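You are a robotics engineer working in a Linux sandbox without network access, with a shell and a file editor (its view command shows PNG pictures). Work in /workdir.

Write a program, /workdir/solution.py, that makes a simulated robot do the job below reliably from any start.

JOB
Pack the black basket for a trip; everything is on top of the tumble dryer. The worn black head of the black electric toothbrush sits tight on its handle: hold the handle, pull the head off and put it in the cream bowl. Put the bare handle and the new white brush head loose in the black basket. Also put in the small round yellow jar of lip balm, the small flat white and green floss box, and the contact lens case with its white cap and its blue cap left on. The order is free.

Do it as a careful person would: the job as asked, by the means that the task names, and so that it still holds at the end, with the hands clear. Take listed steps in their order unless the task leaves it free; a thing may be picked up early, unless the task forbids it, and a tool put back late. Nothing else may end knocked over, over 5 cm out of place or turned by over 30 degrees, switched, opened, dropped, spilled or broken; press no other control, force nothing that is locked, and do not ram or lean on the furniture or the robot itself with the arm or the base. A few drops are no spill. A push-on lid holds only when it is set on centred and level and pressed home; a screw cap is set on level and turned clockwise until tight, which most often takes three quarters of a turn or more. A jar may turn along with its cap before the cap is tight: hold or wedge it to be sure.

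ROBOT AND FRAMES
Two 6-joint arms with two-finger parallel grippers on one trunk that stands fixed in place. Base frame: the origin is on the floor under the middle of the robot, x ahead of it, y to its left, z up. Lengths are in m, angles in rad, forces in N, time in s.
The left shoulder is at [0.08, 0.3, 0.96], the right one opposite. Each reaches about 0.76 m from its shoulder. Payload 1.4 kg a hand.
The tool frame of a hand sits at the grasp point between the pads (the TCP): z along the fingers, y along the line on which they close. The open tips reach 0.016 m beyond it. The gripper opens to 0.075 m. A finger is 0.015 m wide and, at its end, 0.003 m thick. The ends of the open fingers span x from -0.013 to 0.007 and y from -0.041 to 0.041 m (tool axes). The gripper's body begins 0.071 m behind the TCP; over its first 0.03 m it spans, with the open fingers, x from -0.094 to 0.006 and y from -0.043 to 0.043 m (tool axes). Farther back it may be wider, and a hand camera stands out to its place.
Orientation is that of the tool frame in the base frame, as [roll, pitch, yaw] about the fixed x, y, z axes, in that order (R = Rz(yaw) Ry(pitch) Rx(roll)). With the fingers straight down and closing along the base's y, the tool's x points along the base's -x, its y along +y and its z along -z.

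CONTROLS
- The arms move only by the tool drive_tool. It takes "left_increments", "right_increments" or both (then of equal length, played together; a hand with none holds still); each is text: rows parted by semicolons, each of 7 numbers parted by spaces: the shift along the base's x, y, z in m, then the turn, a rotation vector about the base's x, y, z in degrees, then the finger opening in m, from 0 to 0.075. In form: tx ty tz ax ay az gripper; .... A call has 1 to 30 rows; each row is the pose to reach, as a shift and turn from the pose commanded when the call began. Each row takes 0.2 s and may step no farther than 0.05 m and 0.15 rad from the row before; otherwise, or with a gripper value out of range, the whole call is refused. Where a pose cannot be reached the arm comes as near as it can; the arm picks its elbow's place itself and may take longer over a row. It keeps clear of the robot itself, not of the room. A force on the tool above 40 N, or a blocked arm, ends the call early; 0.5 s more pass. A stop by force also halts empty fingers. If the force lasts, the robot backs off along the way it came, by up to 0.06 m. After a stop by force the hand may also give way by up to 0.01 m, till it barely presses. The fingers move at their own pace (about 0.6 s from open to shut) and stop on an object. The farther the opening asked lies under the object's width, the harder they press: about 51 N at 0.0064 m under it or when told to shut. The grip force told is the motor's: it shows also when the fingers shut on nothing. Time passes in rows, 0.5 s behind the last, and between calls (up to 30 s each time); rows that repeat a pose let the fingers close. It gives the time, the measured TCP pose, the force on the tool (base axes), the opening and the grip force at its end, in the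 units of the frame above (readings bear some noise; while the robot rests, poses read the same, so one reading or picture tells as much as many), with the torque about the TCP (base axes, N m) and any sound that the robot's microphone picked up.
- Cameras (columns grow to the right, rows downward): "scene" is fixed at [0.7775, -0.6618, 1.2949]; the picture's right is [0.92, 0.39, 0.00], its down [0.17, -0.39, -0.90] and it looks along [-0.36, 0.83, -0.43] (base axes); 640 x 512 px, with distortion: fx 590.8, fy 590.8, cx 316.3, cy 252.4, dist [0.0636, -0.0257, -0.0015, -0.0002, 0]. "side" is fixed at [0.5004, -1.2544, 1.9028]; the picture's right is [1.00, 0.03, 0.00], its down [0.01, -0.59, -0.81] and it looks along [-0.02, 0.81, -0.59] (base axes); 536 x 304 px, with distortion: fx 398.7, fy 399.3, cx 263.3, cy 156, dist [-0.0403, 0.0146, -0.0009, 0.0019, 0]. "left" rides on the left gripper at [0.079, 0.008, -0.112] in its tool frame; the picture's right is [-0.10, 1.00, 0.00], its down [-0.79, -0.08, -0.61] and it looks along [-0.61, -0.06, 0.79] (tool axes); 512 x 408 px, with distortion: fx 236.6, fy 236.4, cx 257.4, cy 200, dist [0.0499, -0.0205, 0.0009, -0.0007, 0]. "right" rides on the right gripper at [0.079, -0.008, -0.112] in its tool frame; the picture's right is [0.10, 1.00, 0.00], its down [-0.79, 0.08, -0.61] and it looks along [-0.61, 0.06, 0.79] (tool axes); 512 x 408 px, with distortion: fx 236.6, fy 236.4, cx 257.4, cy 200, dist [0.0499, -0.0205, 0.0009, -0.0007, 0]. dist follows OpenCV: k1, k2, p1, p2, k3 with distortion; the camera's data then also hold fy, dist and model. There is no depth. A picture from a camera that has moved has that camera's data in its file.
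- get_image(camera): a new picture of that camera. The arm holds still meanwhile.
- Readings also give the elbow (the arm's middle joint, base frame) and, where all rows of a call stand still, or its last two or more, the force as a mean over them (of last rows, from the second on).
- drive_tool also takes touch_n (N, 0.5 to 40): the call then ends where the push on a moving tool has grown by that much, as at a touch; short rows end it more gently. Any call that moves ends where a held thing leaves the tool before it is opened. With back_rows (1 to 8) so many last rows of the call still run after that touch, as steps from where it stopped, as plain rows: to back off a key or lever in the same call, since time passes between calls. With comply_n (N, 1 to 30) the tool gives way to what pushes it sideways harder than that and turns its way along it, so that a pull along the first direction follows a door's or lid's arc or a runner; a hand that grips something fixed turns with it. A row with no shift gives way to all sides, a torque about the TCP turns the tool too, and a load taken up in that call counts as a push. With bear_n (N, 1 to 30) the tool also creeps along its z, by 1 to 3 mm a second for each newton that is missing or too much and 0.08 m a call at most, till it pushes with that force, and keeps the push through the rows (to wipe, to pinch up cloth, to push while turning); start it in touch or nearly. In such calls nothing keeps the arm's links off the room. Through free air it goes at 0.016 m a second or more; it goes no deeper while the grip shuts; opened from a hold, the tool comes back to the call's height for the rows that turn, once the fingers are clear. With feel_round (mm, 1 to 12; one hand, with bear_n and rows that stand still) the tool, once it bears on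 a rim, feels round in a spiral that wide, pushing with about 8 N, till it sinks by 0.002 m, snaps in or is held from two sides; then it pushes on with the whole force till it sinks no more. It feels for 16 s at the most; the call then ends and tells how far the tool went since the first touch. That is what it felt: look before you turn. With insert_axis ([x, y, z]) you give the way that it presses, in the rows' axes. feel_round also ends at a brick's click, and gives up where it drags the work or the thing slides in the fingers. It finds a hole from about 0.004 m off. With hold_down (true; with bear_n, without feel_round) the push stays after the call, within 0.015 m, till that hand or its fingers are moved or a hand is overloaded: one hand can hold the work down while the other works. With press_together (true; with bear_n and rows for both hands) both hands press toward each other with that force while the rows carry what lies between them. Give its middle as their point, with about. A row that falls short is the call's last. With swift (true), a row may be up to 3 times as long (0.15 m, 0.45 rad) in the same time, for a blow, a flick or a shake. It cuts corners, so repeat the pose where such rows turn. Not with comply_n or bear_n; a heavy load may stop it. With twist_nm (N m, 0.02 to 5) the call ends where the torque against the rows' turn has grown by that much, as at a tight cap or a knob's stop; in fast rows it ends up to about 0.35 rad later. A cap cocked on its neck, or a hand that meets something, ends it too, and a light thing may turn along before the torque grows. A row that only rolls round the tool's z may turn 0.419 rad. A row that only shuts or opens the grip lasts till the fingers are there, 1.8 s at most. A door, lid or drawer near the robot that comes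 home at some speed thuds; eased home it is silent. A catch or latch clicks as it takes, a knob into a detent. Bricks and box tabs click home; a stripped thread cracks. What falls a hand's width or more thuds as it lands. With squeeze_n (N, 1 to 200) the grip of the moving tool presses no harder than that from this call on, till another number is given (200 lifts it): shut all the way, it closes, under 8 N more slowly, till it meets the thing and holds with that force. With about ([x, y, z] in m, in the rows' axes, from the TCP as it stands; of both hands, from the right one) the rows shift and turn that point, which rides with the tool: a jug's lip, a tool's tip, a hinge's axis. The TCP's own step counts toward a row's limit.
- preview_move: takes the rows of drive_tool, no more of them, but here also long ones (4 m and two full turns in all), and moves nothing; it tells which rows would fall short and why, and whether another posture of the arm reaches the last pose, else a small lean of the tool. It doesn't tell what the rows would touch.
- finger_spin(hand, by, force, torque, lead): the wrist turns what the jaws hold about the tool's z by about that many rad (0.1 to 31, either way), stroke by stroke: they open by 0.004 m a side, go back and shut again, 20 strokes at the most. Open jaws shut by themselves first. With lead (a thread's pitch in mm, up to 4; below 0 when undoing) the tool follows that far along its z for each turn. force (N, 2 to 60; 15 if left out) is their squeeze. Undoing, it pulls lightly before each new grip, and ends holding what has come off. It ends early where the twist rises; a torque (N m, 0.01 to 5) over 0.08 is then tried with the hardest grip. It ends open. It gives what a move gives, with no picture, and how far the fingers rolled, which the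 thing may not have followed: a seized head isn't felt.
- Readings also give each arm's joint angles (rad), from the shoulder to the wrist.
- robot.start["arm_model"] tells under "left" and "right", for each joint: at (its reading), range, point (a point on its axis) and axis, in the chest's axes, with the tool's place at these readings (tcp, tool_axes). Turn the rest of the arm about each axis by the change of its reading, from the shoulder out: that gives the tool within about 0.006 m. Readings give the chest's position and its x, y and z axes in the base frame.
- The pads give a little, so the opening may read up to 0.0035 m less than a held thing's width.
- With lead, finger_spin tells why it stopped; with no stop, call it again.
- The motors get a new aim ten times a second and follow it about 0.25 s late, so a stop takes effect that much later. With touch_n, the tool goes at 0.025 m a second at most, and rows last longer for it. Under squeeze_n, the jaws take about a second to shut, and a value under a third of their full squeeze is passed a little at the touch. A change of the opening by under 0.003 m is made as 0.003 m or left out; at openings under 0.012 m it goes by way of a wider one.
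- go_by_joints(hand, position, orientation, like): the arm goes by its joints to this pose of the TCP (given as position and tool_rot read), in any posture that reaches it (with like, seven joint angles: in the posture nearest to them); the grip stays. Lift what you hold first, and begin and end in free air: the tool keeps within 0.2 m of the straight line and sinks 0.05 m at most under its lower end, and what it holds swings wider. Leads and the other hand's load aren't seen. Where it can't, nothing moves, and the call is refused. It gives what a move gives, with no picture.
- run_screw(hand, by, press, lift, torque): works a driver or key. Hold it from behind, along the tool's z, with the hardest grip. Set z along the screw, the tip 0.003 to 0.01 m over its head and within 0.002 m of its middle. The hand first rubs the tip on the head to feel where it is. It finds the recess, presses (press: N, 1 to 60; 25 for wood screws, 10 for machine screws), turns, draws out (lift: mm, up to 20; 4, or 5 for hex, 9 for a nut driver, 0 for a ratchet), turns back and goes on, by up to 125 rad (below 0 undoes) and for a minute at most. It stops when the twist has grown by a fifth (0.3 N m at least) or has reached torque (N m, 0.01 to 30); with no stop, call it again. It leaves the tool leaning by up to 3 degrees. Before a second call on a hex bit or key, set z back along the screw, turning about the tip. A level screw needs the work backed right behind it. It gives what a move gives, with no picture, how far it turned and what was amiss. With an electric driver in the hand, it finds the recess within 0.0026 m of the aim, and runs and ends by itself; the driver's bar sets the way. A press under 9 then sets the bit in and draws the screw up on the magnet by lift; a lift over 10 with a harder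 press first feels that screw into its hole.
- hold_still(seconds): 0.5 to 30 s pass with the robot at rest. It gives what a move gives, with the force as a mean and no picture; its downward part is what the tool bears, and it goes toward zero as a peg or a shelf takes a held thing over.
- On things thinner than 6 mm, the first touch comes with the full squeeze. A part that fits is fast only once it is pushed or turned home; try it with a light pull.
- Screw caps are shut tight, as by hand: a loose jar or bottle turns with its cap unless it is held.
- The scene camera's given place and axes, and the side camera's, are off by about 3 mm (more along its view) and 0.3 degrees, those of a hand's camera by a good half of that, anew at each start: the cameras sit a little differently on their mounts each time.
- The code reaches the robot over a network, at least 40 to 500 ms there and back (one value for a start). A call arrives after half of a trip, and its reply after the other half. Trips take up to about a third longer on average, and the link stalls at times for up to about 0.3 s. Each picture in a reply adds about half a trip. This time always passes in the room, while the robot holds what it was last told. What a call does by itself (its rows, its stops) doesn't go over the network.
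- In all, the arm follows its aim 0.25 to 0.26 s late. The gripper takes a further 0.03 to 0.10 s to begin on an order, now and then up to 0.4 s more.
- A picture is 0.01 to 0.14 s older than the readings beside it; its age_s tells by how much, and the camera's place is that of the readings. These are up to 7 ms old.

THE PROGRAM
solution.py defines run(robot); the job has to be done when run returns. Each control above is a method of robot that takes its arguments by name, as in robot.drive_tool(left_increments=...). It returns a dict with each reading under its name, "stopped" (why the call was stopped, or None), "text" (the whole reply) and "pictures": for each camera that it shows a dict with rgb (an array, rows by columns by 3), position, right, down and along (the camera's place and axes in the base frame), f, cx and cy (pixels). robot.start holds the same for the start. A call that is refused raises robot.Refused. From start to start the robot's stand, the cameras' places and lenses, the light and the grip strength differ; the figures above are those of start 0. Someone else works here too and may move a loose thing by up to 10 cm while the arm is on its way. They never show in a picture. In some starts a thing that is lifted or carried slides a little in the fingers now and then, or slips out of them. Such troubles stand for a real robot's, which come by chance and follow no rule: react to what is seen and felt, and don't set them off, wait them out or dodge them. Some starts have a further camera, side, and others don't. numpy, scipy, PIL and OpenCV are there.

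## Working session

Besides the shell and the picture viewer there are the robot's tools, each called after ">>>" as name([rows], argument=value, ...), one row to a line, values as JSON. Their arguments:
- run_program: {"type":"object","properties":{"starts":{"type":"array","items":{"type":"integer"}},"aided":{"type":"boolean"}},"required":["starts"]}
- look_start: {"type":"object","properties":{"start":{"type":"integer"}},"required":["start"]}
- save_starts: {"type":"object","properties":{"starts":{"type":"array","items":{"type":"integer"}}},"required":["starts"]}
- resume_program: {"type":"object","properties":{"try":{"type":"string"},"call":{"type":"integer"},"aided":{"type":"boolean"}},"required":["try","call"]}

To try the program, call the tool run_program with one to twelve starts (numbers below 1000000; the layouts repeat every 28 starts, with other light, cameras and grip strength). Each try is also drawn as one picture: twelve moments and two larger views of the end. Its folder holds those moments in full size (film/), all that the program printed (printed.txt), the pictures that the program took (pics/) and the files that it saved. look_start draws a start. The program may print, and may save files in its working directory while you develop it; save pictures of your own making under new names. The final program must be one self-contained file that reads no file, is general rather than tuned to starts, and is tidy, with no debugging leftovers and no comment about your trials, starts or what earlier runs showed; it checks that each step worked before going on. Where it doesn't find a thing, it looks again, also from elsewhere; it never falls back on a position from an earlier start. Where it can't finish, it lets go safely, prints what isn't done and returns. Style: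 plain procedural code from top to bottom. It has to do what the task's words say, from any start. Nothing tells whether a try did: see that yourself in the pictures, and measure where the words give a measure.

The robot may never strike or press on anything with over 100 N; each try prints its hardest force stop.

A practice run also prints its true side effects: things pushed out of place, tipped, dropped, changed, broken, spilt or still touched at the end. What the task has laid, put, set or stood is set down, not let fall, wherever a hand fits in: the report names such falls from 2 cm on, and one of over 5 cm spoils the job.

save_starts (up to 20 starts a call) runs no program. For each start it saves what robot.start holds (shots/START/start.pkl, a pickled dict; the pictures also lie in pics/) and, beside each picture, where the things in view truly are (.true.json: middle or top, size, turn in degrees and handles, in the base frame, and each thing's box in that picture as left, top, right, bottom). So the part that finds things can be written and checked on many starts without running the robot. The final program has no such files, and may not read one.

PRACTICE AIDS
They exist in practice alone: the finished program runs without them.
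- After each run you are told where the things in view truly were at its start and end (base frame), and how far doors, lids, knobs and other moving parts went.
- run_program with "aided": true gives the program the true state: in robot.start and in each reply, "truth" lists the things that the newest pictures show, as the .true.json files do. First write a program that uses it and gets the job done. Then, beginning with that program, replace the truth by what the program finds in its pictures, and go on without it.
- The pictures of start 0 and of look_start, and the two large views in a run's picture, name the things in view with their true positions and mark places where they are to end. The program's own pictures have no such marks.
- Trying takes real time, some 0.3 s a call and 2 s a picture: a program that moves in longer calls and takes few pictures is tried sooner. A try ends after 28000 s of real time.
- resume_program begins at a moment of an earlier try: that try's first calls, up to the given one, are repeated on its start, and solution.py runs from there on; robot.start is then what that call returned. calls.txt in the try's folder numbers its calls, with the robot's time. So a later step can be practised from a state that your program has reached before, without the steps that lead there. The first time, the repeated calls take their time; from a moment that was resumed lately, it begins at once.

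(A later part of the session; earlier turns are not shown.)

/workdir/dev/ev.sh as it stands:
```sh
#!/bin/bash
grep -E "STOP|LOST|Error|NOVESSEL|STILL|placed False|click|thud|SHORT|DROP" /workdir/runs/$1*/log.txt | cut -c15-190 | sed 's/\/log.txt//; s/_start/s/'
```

```bash
cd /workdir; ls runs | tail -20; bash dev/ev.sh 024 | head -120; wc -l src/*.py
```

```text
022_start29
022_start30
022_start31
022_start32
022_start38
022_start39
023_start40
023_start41
023_start42
023_start43
023_start44
023_start45
024_start46
024_start47
024_start48
024_start49
024_start50
024_start51
024_start52
024_start53
024s48:[191 t342] STOP row 6 (right hand): the held thing left the tool; the commanded 
024s48:[191 t342] HEARD heard: click
024s48:[192 t348] LOST handle <0.455,0.208,0.958|40,47,17>
024s48:[218 t400] placed False <-0.013,0.002,0.057|-5,15,3> miss [0.0023,0.0011,-0.0127] [-6.4, 4.8, 5.0] 0.0257
024s52:[110 t166] NOVESSEL
024s52:[119 t181] placed False <0.020,-0.008,0.053|167,35,13> miss [-0.0026,0.001,-0.017] [-9.7, 10.2, 2.0] 0.0321
024s52:[175 t278] STILL OUT new head (0.581,-0.221,0.848|169,t0)
024s52:[178 t281] STOP row 7 (right hand): the arm was blocked (hand on something outsi
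024s52:[179 t284] STOP row 1 (right hand): the held thing left the tool; the commanded 
024s52:[188 t297] HEARD heard: thud, thud, thud, thud
024s53:[198 t309] placed False <-0.001,0.018,0.059|-0,25,16> miss [-0.0108,-0.0056,-0.0114] [-3.1, -1.1, 3.9] 0.0283
  327 src/1_geometry.py
  357 src/2_vision.py
  284 src/3_motion.py
  243 src/4_plans.py
  437 src/5_task.py
 1648 total
```

```bash
cd /workdir; cat runs/024_start52/log.txt | cut -c1-220 | head -200
```

```text
[1 t1] travel left 10 margin 0.0100 top 1.04
[3 t4] look left  |baske 5,-15,-1 |bowl 11,-7 |new h -133,344,178
[3 t4] travel left 8 margin 0.0100 top 1.04
[5 t8] look left  |baske 1,-11,-1 |bowl 3,-4 |floss -0,-4,0 |tooth 1,-7,-1
[5 t8] travel left 10 margin 0.0100 top 1.01
[7 t11] look left  |baske 5,-6,-0 |bowl 8,-0 |floss 1,1,-3 |tooth 4,-2,0
[7 t11] travel left 10 margin 0.0100 top 1.02
[8 t14] travel right 10 margin 0.0100 top 1.04
[10 t17] look right  |baske 5,-2,-1
[10 t17] travel right 8 margin 0.0100 top 1.042
[12 t20] look right  |baske 6,-2,-1 |mug 9,-5 |lip b 4,-3 |lens  4,-2,-4
[12 t20] travel right 10 margin 0.0100 top 1.007
[14 t23] look right  |baske 6,-1,-1 |mug 13,-5 |lip b 5,-3 |lens  5,-2,-1
[14 t23] travel right 10 margin 0.0100 top 1.02
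[15 t26] pick floss -0.0127 -inf
[15 t26] grasp floss left <0.513,0.221,0.867|-3,19,0>
[15 t26] travel left 13 margin 0.0100 top 1.015
[17 t30] look left  |baske 5,-0,-0 |bowl 6,4 |floss -3,4,1 |tooth 0,2,0
[20 t34] down True 0.0004 miss [-0.0006,0.0007,-0.0004] [-2.3, 0.2, 3.7] press 0.0098
[22 t35] peek left  |baske 5,-0,-0 |bowl 6,4
[23 t38] gap 0.0416 19.5
[23 t38] plan floss left [-0.0183,0.0015,0.0029] [-54.,21.,10.,7.] 0.0330
[23 t38] travel left 23 margin 0.0030 top 0.9881
[25 t44] look left  |baske 2,1,0 |mug 14,-13 ||held floss 2,2,1 y-1 t16/16 foot0.961
[31 t51] placed True <-0.018,0.008,0.029|-88,21,10> miss [-0.0019,0.0021,-0.002] [-9.6, 7.1, -2.4] 0.0078
[32 t51] peek left  |baske 1,2,-1 |bowl 6,4 ||held floss 1,3,1 y0 t10/10 foot0.856
[39 t58] peek left  |baske 1,3,-1 |bowl 6,4
[39 t58] pick lip balm -0.0157 -inf
[39 t58] travel left 19 margin 0.0005 top 1.02
[40 t63] grasp lip balm right <0.594,-0.136,0.867|63,37,0>
[40 t63] travel right 17 margin 0.0094 top 1.018
[42 t67] look right  |baske 4,4,-1 |mug 11,8 |lip b 6,6 |lens  5,4,-0
[45 t70] down True -0.0007 miss [-0.0009,-0.0006,0.0008] [-12.4, -2.6, -0.2] press 0.0049
[47 t71] peek right  |baske 4,4,-1 |bowl 6,4
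[48 t74] gap 0.0351 19.3
[48 t74] plan lip balm right [0.0461,0.0107,0.0062] [58.,33.,-16.,18.] 0.0336
[48 t74] travel right 16 margin 0.0030 top 0.9884
[50 t79] look right  |baske 4,4,-0 ||held lip b 6,3,1 y95 t30/30 foot0.948
[56 t86] placed True <0.046,0.010,0.028|89,33,-16> miss [-0.001,-0.0001,0.0019] [8.8, 4.1, 2.7] 0.0007
[57 t86] peek right  |baske 4,3,-0 |bowl 6,4 ||held lip b 8,5,3 y92 t16/16 foot0.851
[64 t93] peek right  |baske 5,3,-0 |bowl 6,4
[64 t93] pick lens case -0.0165 -inf
[64 t93] grasp lens case right <0.501,-0.138,0.870|-0,18,7>
[64 t93] travel right 21 margin 0.0030 top 0.9968
[67 t100] look right  |baske 6,3,-0 |lens  7,3,-1
[70 t104] down True -0.0014 miss [-0.0012,0.0007,0.0014] [-1.5, -0.3, 2.7] press 0.0068
[72 t104] peek right  |baske 6,3,-0 |bowl 6,4
[73 t107] gap 0.0252 20.1
[73 t107] plan lens case right [-0.0297,-0.0003,0.0101] [64.,20.,-6.,18.] 0.0308
[73 t107] travel right 24 margin 0.0021 top 0.9882
[75 t114] look right  |baske 5,3,0 |bowl 5,8 ||held lens  5,1,0 y1 t30/30 foot0.952
[81 t120] placed True <-0.028,-0.003,0.043|94,21,-7> miss [-0.0024,-0.0006,-0.0073] [5.9, 3.0, 6.3] 0.0168
[82 t120] peek right  |baske 5,3,0 |bowl 5,8 ||held lens  8,1,2 y1 t15/14 foot0.869
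[89 t128] peek right  |baske 5,3,0 |bowl 5,8
[89 t128] pick new head -0.0511 -inf
[89 t128] travel right 18 margin 0.0030 top 1.02
[90 t132] grasp new head left <0.440,0.121,0.868|-2,22,-1>
[90 t132] travel left 15 margin 0.0057 top 1.021
[92 t136] look left  |baske 5,2,0 |tooth 4,5,1
[92 t136] travel left 7 margin 0.0100 top 0.9933
[94 t138] look left  |baske 5,2,0 |bowl -1,8 |tooth 2,5,1
[94 t138] travel left 9 margin 0.0100 top 1.04
[96 t141] look left  |baske 6,2,0 |bowl 2,9 |new h -133,354,180
[96 t141] pick new head -0.0252 -inf
[96 t141] grasp new head left <0.440,0.123,0.866|-0,20,0>
[96 t141] travel left 12 margin 0.0100 top 1.041
[98 t145] look left  |baske 6,2,0 |tooth 2,5,1
[101 t148] down True 0.0012 miss [-0.0031,-0.0008,-0.0014] [-0.2, -1.1, 5.0] press 0.0096
[103 t149] peek left  |baske 6,2,0 |bowl 2,9
[104 t152] gap 0.0097 29.1
[104 t152] plan new head left [-0.0393,0.0023,0.0213] [36.,32.,1.,16.] 0.0076
[104 t152] travel left 17 margin 0.0030 top 1.003
[106 t157] look left  |baske 5,4,-179 |mug 13,3 |bowl 4,9 ||held new h -80,220,123 y-176 t24/90 foot0.85
[106 t157] plan new head left [0.0119,-0.0018,0.0094] [-4.,37.,7.,24.] 0.0085
[106 t157] travel left 10 margin 0.0030 top 1.006
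[108 t162] look left  |baske 8,6,-179 ||held new h -42,183,115 y137 t38/90 foot0.85
[108 t162] plan new head left [0.0083,-0.0034,0.0055] [-21.,41.,9.,8.] 0.0051
[108 t162] travel left 8 margin 0.0016 top 0.9943
[110 t166] look left  |mug 14,-0 ||held new h -34,146,129 y53 t31/90 foot0.85
[110 t166] NOVESSEL
[110 t166] travel left 12 margin 0.0030 top 0.9981
[112 t170] look left  |baske 4,6,-179 |mug 16,1 ||held new h -96,184,124 y150 t11/90 foot0.85
[112 t170] plan new head left [0.0255,-0.0103,0.0044] [-30.,34.,12.,16.] 0.0249
[112 t170] travel left 9 margin 0.0001 top 0.9935
[114 t174] look left  |baske 5,6,-179 |mug 20,-3 ||held new h -73,169,104 y114 t31/90 foot0.85
[119 t181] placed False <0.020,-0.008,0.053|167,35,13> miss [-0.0026,0.001,-0.017] [-9.7, 10.2, 2.0] 0.0321
[120 t181] peek left  |baske 5,6,-179 |bowl 4,9 ||held new h -49,144,32 y116 t19/90 foot0.85
[126 t187] peek left  |baske 5,6,-179 |bowl 4,9
[126 t187] pick toothbrush -0.0082 -inf
[126 t187] grasp toothbrush left <0.511,0.124,0.866|1,34,-0>
[126 t187] travel left 17 margin 0.0030 top 0.9955
[128 t192] look left  |baske 6,6,-179 |bowl -6,9
[128 t192] travel left 11 margin 0.0100 top 0.9924
[130 t196] look left  |baske 5,6,-179 |bowl -5,10
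[130 t196] travel left 13 margin 0.0100 top 1.04
[132 t200] look left  |baske 6,6,-179 |bowl -3,14
[132 t200] travel left 8 margin 0.0100 top 1.042
[134 t203] look left  |bowl -4,9
[134 t203] travel left 10 margin 0.0100 top 1.01
[136 t206] look left  |bowl -4,11
[136 t206] travel left 10 margin 0.0100 top 1.04
[138 t210] look left  |baske 5,5,-179 |bowl -6,9
[138 t210] travel left 11 margin 0.0100 top 1.039
[140 t214] look left  |bowl -10,12
[140 t214] travel left 11 margin 0.0100 top 1.001
[142 t218] look left  |baske 6,5,-179 |bowl -2,11
[142 t218] travel left 12 margin 0.0100 top 1.02
[144 t222] look left  |baske 6,4,-179 |bowl -8,9
[144 t222] travel left 14 margin 0.0100 top 1.02
[145 t226] travel right 7 margin 0.0100 top 1.04
[147 t228] look right  |baske 6,5,-179
[147 t228] travel right 8 margin 0.0100 top 1.044
[149 t231] look right  |baske 7,5,-179 |mug 18,13
[149 t231] travel right 10 margin 0.0100 top 1.009
[151 t234] look right  |baske 7,6,-179 |mug 18,10
[151 t234] travel right 10 margin 0.0100 top 1.04
[153 t238] look right  |baske 7,6,-179
[153 t238] travel right 11 margin 0.0100 top 1.04
[155 t242] look right  |baske 7,7,-179
[155 t242] travel right 11 margin 0.0100 top 1.004
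[157 t245] look right  |baske 6,6,-179 |mug 1,12 |bowl
[157 t245] travel right 12 margin 0.0100 top 1.02
[159 t249] look right  |baske 7,6,-179
[159 t249] travel left 7 margin 0.0100 top 1.04
[161 t252] look left  |baske 7,5,-179 |bowl -1,13
[161 t252] travel left 8 margin 0.0100 top 1.04
[163 t255] look left  |baske 7,5,-179 |bowl -4,14
[163 t255] travel left 10 margin 0.0100 top 1.01
[165 t258] look left  |bowl -1,15
[165 t258] travel left 10 margin 0.0100 top 1.02
[166 t262] travel right 10 margin 0.0100 top 1.04
[168 t265] look right  |baske 7,5,-179
[168 t265] travel right 8 margin 0.0100 top 1.043
[170 t268] look right  |baske 7,5,-179 |mug 12,12 |new h 10,9,1
[170 t268] travel right 10 margin 0.0100 top 1.011
[172 t272] look right  |baske 7,5,-179 |mug 14,10 |new h 12,8,1
[172 t272] travel right 10 margin 0.0100 top 1.02
[173 t275] travel right 12 margin 0.0100 top 1.016
[175 t278] look right  |baske 8,6,-179 |mug 17,12 |new h 12,10,0
[175 t278] STILL OUT new head (0.581,-0.221,0.848|169,t0)
[175 t278] pick new head -0.1730 -inf
[175 t278] grasp new head right <0.567,-0.231,0.869|-11,12,15>
[175 t278] travel right 8 margin 0.0030 top 0.9948
[177 t281] look right  |baske 9,8,-180 |mug 14,7 |new h 11,6,0
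[178 t281] STOP row 7 (right hand): the arm was blocked (hand on something outsi
[178 t284] down False 0.0278 miss [-0.0288,0.0084,-0.0282] [-2.6, -0.8, -2.9] press 0.0000
[179 t284] STOP row 1 (right hand): the held thing left the tool; the commanded 
[181 t287] pick new head -0.1590 -inf
[181 t287] grasp new head right <0.566,-0.234,0.869|-11,12,15>
[181 t287] travel right 5 margin 0.0030 top 0.9459
[183 t289] look right 
[183 t289] travel right 8 margin 0.0030 top 0.9931
[185 t292] look right 
[185 t292] travel right 12 margin 0.0099 top 1.04
[187 t297] look right 
[187 t297] travel right 8 margin 0.0100 top 1.037
[188 t297] HEARD heard: thud, thud, thud, thud
[189 t300] look right  |mug 7,11
[189 t300] travel right 10 margin 0.0100 top 1.011
[191 t303] look right  |mug 12,11
[191 t303] travel right 10 margin 0.0100 top 1.04
[193 t306] look right 
[193 t306] travel right 11 margin 0.0100 top 1.039
[195 t310] look right 
[195 t310] travel right 11 margin 0.0100 top 1.002
[197 t314] look right  |mug 12,12
[197 t314] travel right 12 margin 0.0100 top 1.02
[199 t318] look right 
[199 t318] travel right 14 margin 0.0100 top 1.02
[200 t322] travel left 7 margin 0.0100 top 1.04
[202 t324] look left  |bowl -3,14
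[202 t324] travel left 8 margin 0.0100 top 1.038
[204 t327] look left  |bowl -4,14
[204 t327] travel left 10 margin 0.0100 top 1.008
[206 t330] look left  |bowl -0,16
[206 t330] travel left 10 margin 0.0100 top 1.04
[208 t333] look left  |bowl -5,13
[208 t333] travel left 11 margin 0.0100 top 1.038
[210 t336] look left  |bowl -9,17
[210 t336] travel left 11 margin 0.0100 top 1.002
[212 t340] look left  |bowl -3,14
[212 t340] travel left 12 margin 0.0100 top 1.02
[214 t344] look left  |bowl -6,11
[214 t344] travel left 14 margin 0.0100 top 1.021
[215 t348] packed ['floss', 'lip balm', 'lens case']
cpu 48
```

```bash
cd /workdir; cat src/2_vision.py
```

```text
# ---------------------------------------------------------------- seeing

FINGER_TIP = np.array([(0.009, 0, 0.013), (0.009, 0.002, 0.013), (-0.001, 0, 0.013),
                       (0.009, 0.008, -0.019), (-0.03, 0, -0.019), (0.009, 0, -0.019)])
FINGER_ROOT = np.array([(0.009, 0.008, -0.019), (-0.03, 0, -0.019), (0.009, 0, -0.019),
                        (0.009, 0.024, -0.053), (0.008, 0.024, -0.072), (0.008, 0, -0.072),
                        (-0.06, 0, -0.045), (-0.06, 0.024, -0.075)])
PALM = np.array(combinations([-0.094, 0.009], [-0.05, 0.05], [-0.064, -0.13])).T
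WRIST = np.array(combinations([-0.13, -0.01], [-0.04, 0.04], [-0.1, -0.28])).T
STALK = np.array(combinations([-0.02, 0.097], [-0.02, 0.02], [-0.095, -0.13])).T


def hand_bodies(gap):
    fingers = [(body + [0, gap / 2, 0]) * [1, side, 1] for body in (FINGER_TIP, FINGER_ROOT) for side in (-1, 1)]
    return fingers + [PALM]


def pixels(view, points):
    """Where points, given in the camera's frame, lie in the picture."""
    lens = view["lens"]
    k1, k2, p1, p2, k3 = lens["dist"]
    depth = np.maximum(points[..., 2], 1e-3)
    x, y = np.clip(points[..., 0] / depth, -6, 6), np.clip(points[..., 1] / depth, -6, 6)
    r2 = np.minimum(x * x + y * y, 2.2)
    radial = 1 + r2 * (k1 + r2 * (k2 + r2 * k3))
    return np.stack([lens["f"] * (x * radial + 2 * p1 * x * y + p2 * (r2 + 2 * x * x)) + lens["cx"],
                     lens["fy"] * (y * radial + p1 * (r2 + 2 * y * y) + 2 * p2 * x * y) + lens["cy"]], -1)


def ahead(points):
    """The corners of a convex body, cut off just before the camera."""
    front, back = points[points[:, 2] >= 0.02], points[points[:, 2] < 0.02]
    share = (front[:, None, 2:] - 0.02) / (front[:, None, 2:] - back[None, :, 2:])
    return np.concatenate([front, (front[:, None] + share * (back[None] - front[:, None])).reshape(-1, 3)])


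def footprint(view, bodies, pose, margin):
    """The pixels that convex bodies at this pose cover."""
    mask = np.zeros(view["shape"], np.uint8)
    for body in bodies:
        points = ahead(moved(inv(view["camera"]) @ pose, body))
        if len(points) > 2:
            corners = np.round(pixels(view, points)).astype(np.int32)
            cv2.fillConvexPoly(mask, cv2.convexHull(corners), 1)
    return cv2.dilate(mask, cv2.getStructuringElement(cv2.MORPH_ELLIPSE, (2 * margin + 1,) * 2)) > 0


def sample(image, spots):
    """Values of a picture between its pixels; NaN outside it."""
    flat = spots.reshape(-1, 2).astype(np.float32)
    padded = np.pad(flat, ((0, 1024 - len(flat) % 1024), (0, 0))).reshape(-1, 1024, 2)
    values = cv2.remap(image, padded, None, cv2.INTER_LINEAR, borderValue=np.nan)
    return values.ravel()[:len(flat)].reshape(spots.shape[:-1])


def make_view(camera, picture):
    """Turns a picture into colour maps that do not depend on the light, with the hands masked out."""
    read = shift(*picture["position"])
    read[:3, :3] = Rotation.from_matrix(np.transpose([picture[key] for key in ("right", "down", "along")])).as_matrix()
    rgb = cv2.GaussianBlur(np.asarray(picture["rgb"], np.float32), (0, 0), 0.7)
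    view = dict(name=camera, seen=[], lens=picture, shape=rgb.shape[:2], read=read, camera=read)
    if camera in HANDS:
        view["camera"] = correction(camera, read_angles(camera), joint_errors(camera)) @ read
    hidden = np.zeros(view["shape"], bool)
    for hand in HANDS:
        bodies = hand_bodies(finger_gap(hand)) + ([] if hand == camera else [WRIST, STALK])
        hidden |= footprint(view, bodies, tool_pose(hand), 4 if hand == camera else 7)
    grey = rgb.mean(2)
    white = np.percentile(grey[~hidden], 80)
    surface = rgb[~hidden & (grey > 0.55 * white) & (rgb.max(2) < 248)]
    tint = np.median(surface / surface.mean(1, keepdims=True), 0) if len(surface) > 200 else np.ones(3)
    red, green, blue = np.moveaxis(rgb / tint.astype(np.float32), 2, 0)
    level = 0.5 * cv2.GaussianBlur(grey, (0, 0), 4) + 0.2 * white
    light = grey / white
    view["colours"] = dict(
        black=-np.log(np.minimum(light, 0.7) + 0.05) / 0.5,
        white=np.log(np.maximum(light, 0.15)) / 0.05,
        yellow=(red - blue) / level / 0.25,
        blue=(blue - red) / level / 0.25,
        green=(green - red) / level / 0.12,
        teal=((green + blue) / 2 - red) / level / 0.07,
        cream=cv2.GaussianBlur(red - blue, (0, 0), 0.8) / level / 0.045)
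    view["colours"]["dark"] = view["colours"]["black"]
    smooth = cv2.GaussianBlur(rgb / tint.astype(np.float32), (0, 0), 0.8)
    red, green, blue = np.moveaxis(smooth / (smooth.mean(2, keepdims=True) + 0.05 * white), 2, 0)
    view["marks"] = dict(
        jet=light < 0.26,
        black=light < 0.45,
        yellow=(red - blue > 0.4) & (green - blue > 0.2),
        blue=(blue - red > 0.6) & (blue - green > 0.35),
        green=(green - red > 0.25) & (green > blue - 0.03),
        teal=(green - red > 0.1) & (blue - red > 0.1) & (np.abs(blue - green) < 0.15),
        mint=(green - red > 0.07) & (green - blue > 0.03) & (light > 0.25),
        print=(green - red > 0.035) & (light > 0.25),
        pale=light > 0.3,
        light=light > 0.45,
        cream=(red - blue > 0.06) & (red - blue < 0.45) & (light > 0.3))
    view["light"] = light
    view["hidden"] = hidden
    return view


def colour_maps(view, name, hidden):
    return {colour: np.where(hidden, np.nan, view["colours"][colour]).astype(np.float32)
            for colour, _ in THINGS[name]["parts"]}


def outline(view, name, relative, spacing):
    """Points along a thing's outline (in its own frame), with outward normals in the picture and colours."""
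    hulls = []
    for colour, body in THINGS[name]["parts"]:
        points = ahead(moved(relative, body))
        if len(points) > 2:
            flat = points[:, :2] / points[:, 2:] * view["lens"]["f"]
            order = cv2.convexHull(flat.astype(np.float32), returnPoints=False)[:, 0]
            edges = np.roll(flat[order], -1, 0) - flat[order]
            lengths = np.linalg.norm(edges, axis=1) + 1e-9
            hulls.append((colour, points[order], flat[order], lengths, edges[:, ::-1] * [1, -1] / lengths[:, None]))
    spots, normals, colours = [np.zeros((0, 3))], [np.zeros((0, 2))], []
    for index, (colour, points, flat, lengths, outward) in enumerate(hulls):
        ends = np.r_[0, np.cumsum(lengths)]
        along = np.arange(spacing / 2, ends[-1], spacing)
        edge = np.searchsorted(ends, along) - 1
        share = ((along - ends[edge]) / lengths[edge])[:, None]
        first, second = points[edge], np.roll(points, -1, 0)[edge]
        share = share / second[:, 2:] / (share / second[:, 2:] + (1 - share) / first[:, 2:])
        spot = first + share * (second - first)
        seen = spot[:, :2] / spot[:, 2:] * view["lens"]["f"]
        keep = np.abs(seen).max(1) < 0.8 * view["shape"][1]
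        for other, (_, _, corners, _, sides) in enumerate(hulls):
            if other != index:
                keep &= (seen @ sides.T - (corners * sides).sum(1)).max(1) > 1
        spots.append(spot[keep])
        normals.append(outward[edge][keep])
        colours += [colour] * keep.sum()
    return moved(inv(relative), np.concatenate(spots)), np.concatenate(normals), np.array(colours, str)


def match_edges(view, maps, name, relative, reach):
    """For each outline point, the strongest edge of its colour within reach pixels (NaN if none)."""
    points, normals, colours = outline(view, name, relative, 3)
    spots = pixels(view, moved(relative, points))
    steps = span(-reach - 1.5, reach + 1.5, 0.5)
    profiles = np.full((len(points), len(steps)), np.nan)
    for colour, image in maps.items():
        mine = colours == colour
        profiles[mine] = sample(image, spots[mine, None] + normals[mine, None] * steps[:, None])
    drops = profiles[:, :-4] - profiles[:, 4:]
    if name == "bowl":
        shading = sample(view["colours"]["white"], spots[:, None] + normals[:, None] * steps[:, None])
        drops += 0.4 * np.minimum(np.abs(shading[:, :-4] - shading[:, 4:]), 2.5)
    visible = np.isfinite(drops[:, drops.shape[1] // 2])
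    drops = np.nan_to_num(drops, nan=-1)
    beside = np.array([drops[:, :-2], drops[:, 2:]])
    peaks = (drops[:, 1:-1] >= beside.max(0)) & (beside.min(0) > 0)
    nearness = 1 - 0.4 * np.abs(steps[3:-3]) / reach
    best = (drops[:, 1:-1] * peaks * nearness).argmax(1)
    before, peak, after = (drops[np.arange(len(best)), best + k] for k in range(3))
    offset = steps[3:-3][best] + 0.25 * (before - after) / np.minimum(before - 2 * peak + after, -1e-6)
    offset[~visible | (peak < 0.35) | ~peaks[np.arange(len(best)), best]] = np.nan
    return points, normals, colours, spots + normals * offset[:, None], visible


def fit_outline(view, maps, name, relative_of, prior, spread, start, reaches):
    """Fits the values that relative_of turns into the thing's pose in the camera's frame.

    Gives the values, their spread and, for each colour, the share of the visible outline that lies on
    edges and the share of the outline that is visible. One more value takes up the swelling by blur.
    """
    prior, values = np.r_[prior, 0.3], np.r_[start, 0.3]
    certainty = np.diag(np.r_[np.zeros(len(start)), 1 / 0.5 ** 2])
    certainty[:-1, :-1] = inv(spread)
    for reach in reaches:
        points, normals, colours, edges, visible = match_edges(view, maps, name, relative_of(values[:-1]), reach)
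        found = np.isfinite(edges[:, 0])

        def misses(guess):
            spots = pixels(view, moved(relative_of(guess[:-1]), points[found]))
            return ((spots - edges[found]) * normals[found]).sum(1) - guess[-1]

        miss = misses(values)
        slopes = np.transpose([(misses(values + 1e-5 * unit) - miss) / 1e-5 for unit in np.eye(len(values))])
        for _ in range(4):
            weights = np.where(colours[found] == "white", 0.1, 0.3) / (1 + (miss / max(0.8, reach / 3)) ** 2)
            normal = slopes.T @ (weights[:, None] * slopes) + certainty
            step = np.linalg.solve(normal, slopes.T @ (weights * miss) + certainty @ (values - prior))
            values, miss = values - step, miss - slopes @ step
    good = np.zeros(len(found), bool)
    good[found] = np.abs(miss) < np.where(np.isin(colours[found], ["white", "cream"]), 2.5, 1.6)
    parts = [colours == colour for colour in maps]
    quality = np.array([good[part].sum() / max(6, visible[part].sum()) for part in parts])
    shown = np.array([visible[part].sum() / max(1, part.sum()) for part in parts])
    return values[:-1], inv(normal)[:-1, :-1], quality, shown


def signs_of(view, name, relative, hidden, unseen):
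    """For each of a thing's signs, how far the share of its patch that shows it lies over the least share."""
    shares = []
    for mark, points, least in THINGS[name].get("signs", []):
        image = np.where(hidden, np.nan, view["marks"][mark]).astype(np.float32)
        values = sample(image, pixels(view, moved(relative, points)))
        values = values[np.isfinite(values)]
        shares.append(values.mean() - least if len(values) > len(points) / 2 else unseen)
    return np.array(shares + [0])


def sight_range(name):
    return 0.55 if THINGS[name]["size"][3] > 0.04 else 0.4


def guesses(view, maps, name, hidden, near):
    """The most likely x, y and yaw of a thing that rests on the top, best first."""
    thing = THINGS[name]
    step = 0.008 if thing["size"][3] > 0.04 else 0.003
    anchor = np.array(thing["anchor"], float)
    xs, ys = span(*WORK_X, step), span(*WORK_Y, step)
    grid = np.transpose(combinations(xs, ys, [top() + anchor[2]]))
    taken = hidden.copy()
    for other, pose in state["places"].items():
        if other in view["seen"] and other != name:
            taken |= footprint(view, [thing_points(other)], pose, 5)
    mark = (view["marks"][thing["mark"]] & ~taken).astype(np.float32)
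    seeds = sample(mark, pixels(view, moved(inv(view["camera"]), grid))) > 0.5
    if thing["mark"] == "mint":
        seeds = cv2.dilate(seeds.reshape(len(xs), -1).astype(np.uint8), np.ones((5, 5), np.uint8)).ravel() > 0
    if near is not None:
        seeds &= np.linalg.norm(grid - moved(near, anchor[None]), axis=1) < 0.03
    grid = grid[seeds & (np.linalg.norm(grid - view["camera"][:3, 3], axis=1) < sight_range(name))]
    cells = np.unique(np.floor(grid[:, :2] / 0.06), axis=0, return_inverse=True)[1].ravel()
    yaws = np.arange(0, max(thing["period"], 1), 20) * DEG
    if near is not None and thing["period"] and thing["size"][0] > 0.05:
        yaws = heading(near) + np.array([-20, 0, 20]) * DEG
    fine = np.array([-8, -4, 0, 4, 8] if thing["period"] else [0]) * DEG
    weights = {colour: 0.4 if colour == "white" else 1 for colour in maps}
    results = []
    for cell in np.unique(cells):
        spots = grid[cells == cell]
        for yaw in yaws:
            relative = inv(view["camera"]) @ shift(*spots.mean(0)) @ turn("z", yaw) @ shift(*-anchor)
            extent = view["lens"]["f"] * thing["size"][0] / max(relative[2, 3], 0.05)
            points, normals, colours = outline(view, name, relative, max(extent / 9, 2))
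            if len(points) < 12:
                continue
            outward = np.c_[normals, np.zeros(len(normals))] @ relative[:3, :3] * step
            x, spin = combinations(np.arange(len(spots)), yaw + fine)
            poses = shift(*spots[x].T) @ turn("z", spin) @ shift(*-anchor)
            relatives = (inv(view["camera"]) @ poses).astype(np.float32)
            scores = 0
            for colour, image in maps.items():
                mine = colours == colour
                inner, outer = (sample(image, pixels(view, moved(relatives, probes.astype(np.float32))))
                                for probes in (points[mine] - outward[mine], points[mine] + outward[mine]))
                contrast = np.nan_to_num(np.clip(inner - outer, -1, 1), nan=0.2).sum(1) / max(mine.sum(), 1)
                scores = scores + contrast * weights[colour]
            best = scores.argmax()
            results.append((scores[best] / sum(weights.values()), *poses[best, :2, 3], spin[best]))
    chosen = []
    for score, *place in sorted(results, reverse=True):
        distinct = all(np.abs(np.subtract(place, other) / [0.01, 0.01, 0.3]).max() > 1 for other in chosen)
        if score > 0.25 and distinct and len(chosen) < 6:
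            chosen.append(np.array(place))
    return chosen


def out_of_sight(view, name):
    """Pixels that tell nothing about a thing on the top: the hands, their loads and the vessels."""
    hidden = view["hidden"].copy()
    for hand, (load, pose) in state["held"].items():
        hidden |= footprint(view, [body for _, body in THINGS[load]["parts"]], tool_pose(hand) @ pose, 8)
    if name != "basket" and "basket" in state["places"]:
        hidden |= footprint(view, [THINGS["basket"]["parts"][0][1]], state["places"]["basket"], 3)
    if name in ("worn head", "new head") and "worn head" in state["packed"]:
        hidden |= footprint(view, [upright([(0, 0.035), (0.04, 0.07), (0.07, 0.07)])], state["places"]["bowl"], 3)
    return hidden


def in_sight(view, name, pose):
    """The share of a thing at this pose that the picture would show."""
    points = moved(inv(view["camera"]) @ pose, thing_points(name))
    if points[:, 2].min() < 0.03 or np.linalg.norm(points.mean(0)) > sight_range(name):
        return 0.0
    return np.mean(sample((~out_of_sight(view, name)).astype(np.float32), pixels(view, points)) > 0.5)


def spot(view, name, near=None):
    """The pose of a thing that rests on the top, or None if this picture does not show it there."""
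    hidden = out_of_sight(view, name)
    maps = colour_maps(view, name, hidden)
    to_camera = inv(view["camera"])
    spread = np.diag([0.006, 0.006, 0.15 if THINGS[name]["period"] else 1e-3]) ** 2
    starts = guesses(view, maps, name, hidden, near)
    if near is not None:
        starts.insert(0, np.r_[near[:2, 3], heading(near)])
    least = THINGS[name].get("least", 0.65)
    best, best_score = None, 0
    for start in starts:
        place, _, quality, visible = fit_outline(view, maps, name, lambda values: to_camera @ on_top(*values),
                                                 start, spread, start, (7, 5, 4, 3, 3))
        signs = signs_of(view, name, to_camera @ on_top(*place), hidden, -1 if near is None else 0)
        score = (quality * (0.7 + 0.3 * visible)).mean() + 0.5 * np.minimum(signs, 0.4).sum()
        state.setdefault("trace", []).append((name, place, quality, visible, signs, score))  #D
        shown = visible.min() > 0.55 if near is None else visible[0] > 0.25 and visible.min() > 0.1
        sound = shown and (quality >= least).all() and signs.min() >= 0
        if sound and score > best_score + 0.02:
            best, best_score = on_top(*place), score
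    return best


def shows_inside(view, name):
    """Whether a thing's colour shows in the opening of its vessel, where that colour tells it apart."""
    if name not in COLOURED + ("worn head",) or GOALS[name][0] not in view["seen"]:
        return False
    vessel = GOALS[name][0]
    length, width, corner, height, _ = THINGS[vessel]["size"]
    rim = slab(length - 0.006, width - 0.006, max(corner - 0.006, 0), height)
    opening = footprint(view, [rim], state["places"][vessel], 0) & ~view["hidden"]
    return (view["marks"]["jet" if name == "worn head" else THINGS[name]["mark"]] & opening).sum() >= 12


def sight_basket(view):
    """Updates the basket's place and the joint errors from the basket's outline; tells if it showed."""
    hand = view["name"]
    hidden = out_of_sight(view, "basket")
    maps = colour_maps(view, "basket", hidden)
    angles, tool = read_angles(hand), read_pose(hand)
    lens_on_tool = inv(tool) @ view["read"]

    def relative_of(values):
        camera = correction(hand, angles, values[arm_slice(hand)]) @ tool @ twist(values[16:]) @ lens_on_tool
        return inv(camera) @ shift(*values[13:15], values[12]) @ turn("z", values[15])

    def attempt(place, loose, reaches):
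        prior = np.r_[state["estimate"][:13], place, np.zeros(6)]
        spread = np.diag(np.r_[np.zeros(16), [0.0013] * 3, [0.004] * 3] ** 2)
        spread[:16, :16] = state["spread"] + np.diag(np.r_[[0.0015] * 12, 0, 0.0007, 0.0007, 0.004] ** 2)
        if loose:
            spread[13:16, :] = spread[:, 13:16] = 0
            spread[13:16, 13:16] = np.diag([0.05, 0.05, 0.5]) ** 2
        values, after, [quality], [visible] = fit_outline(view, maps, "basket", relative_of,
                                                          prior, spread, prior, reaches)
        surprise = (values - prior) @ np.linalg.solve(spread, values - prior)
        state.setdefault("trace", []).append(("basket", values[13:16], quality, visible, surprise, loose))  #D
        if quality < 0.65 or visible < (0.4 if loose else 0.25) or surprise > 35:
            return False
        state["estimate"], state["spread"] = values[:16], after[:16, :16]
        state["places"]["basket"] = on_top(*values[13:16])
        view["camera"] = correction(hand, angles, joint_errors(hand)) @ view["read"]
        return True

    unsure = np.sqrt(np.trace(state["spread"][arm_slice(hand), arm_slice(hand)])) > 4.5 * DEG
    wide = (24, 16, 12, 8, 5, 3, 3)
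    if "basket" in state["places"]:
        if any(attempt(state["estimate"][13:], False, wide[first:]) for first in ([0] if unsure else [3, 1])):
            return True
    return any(attempt(place, True, wide) for place in guesses(view, maps, "basket", hidden, None)[:2])
```

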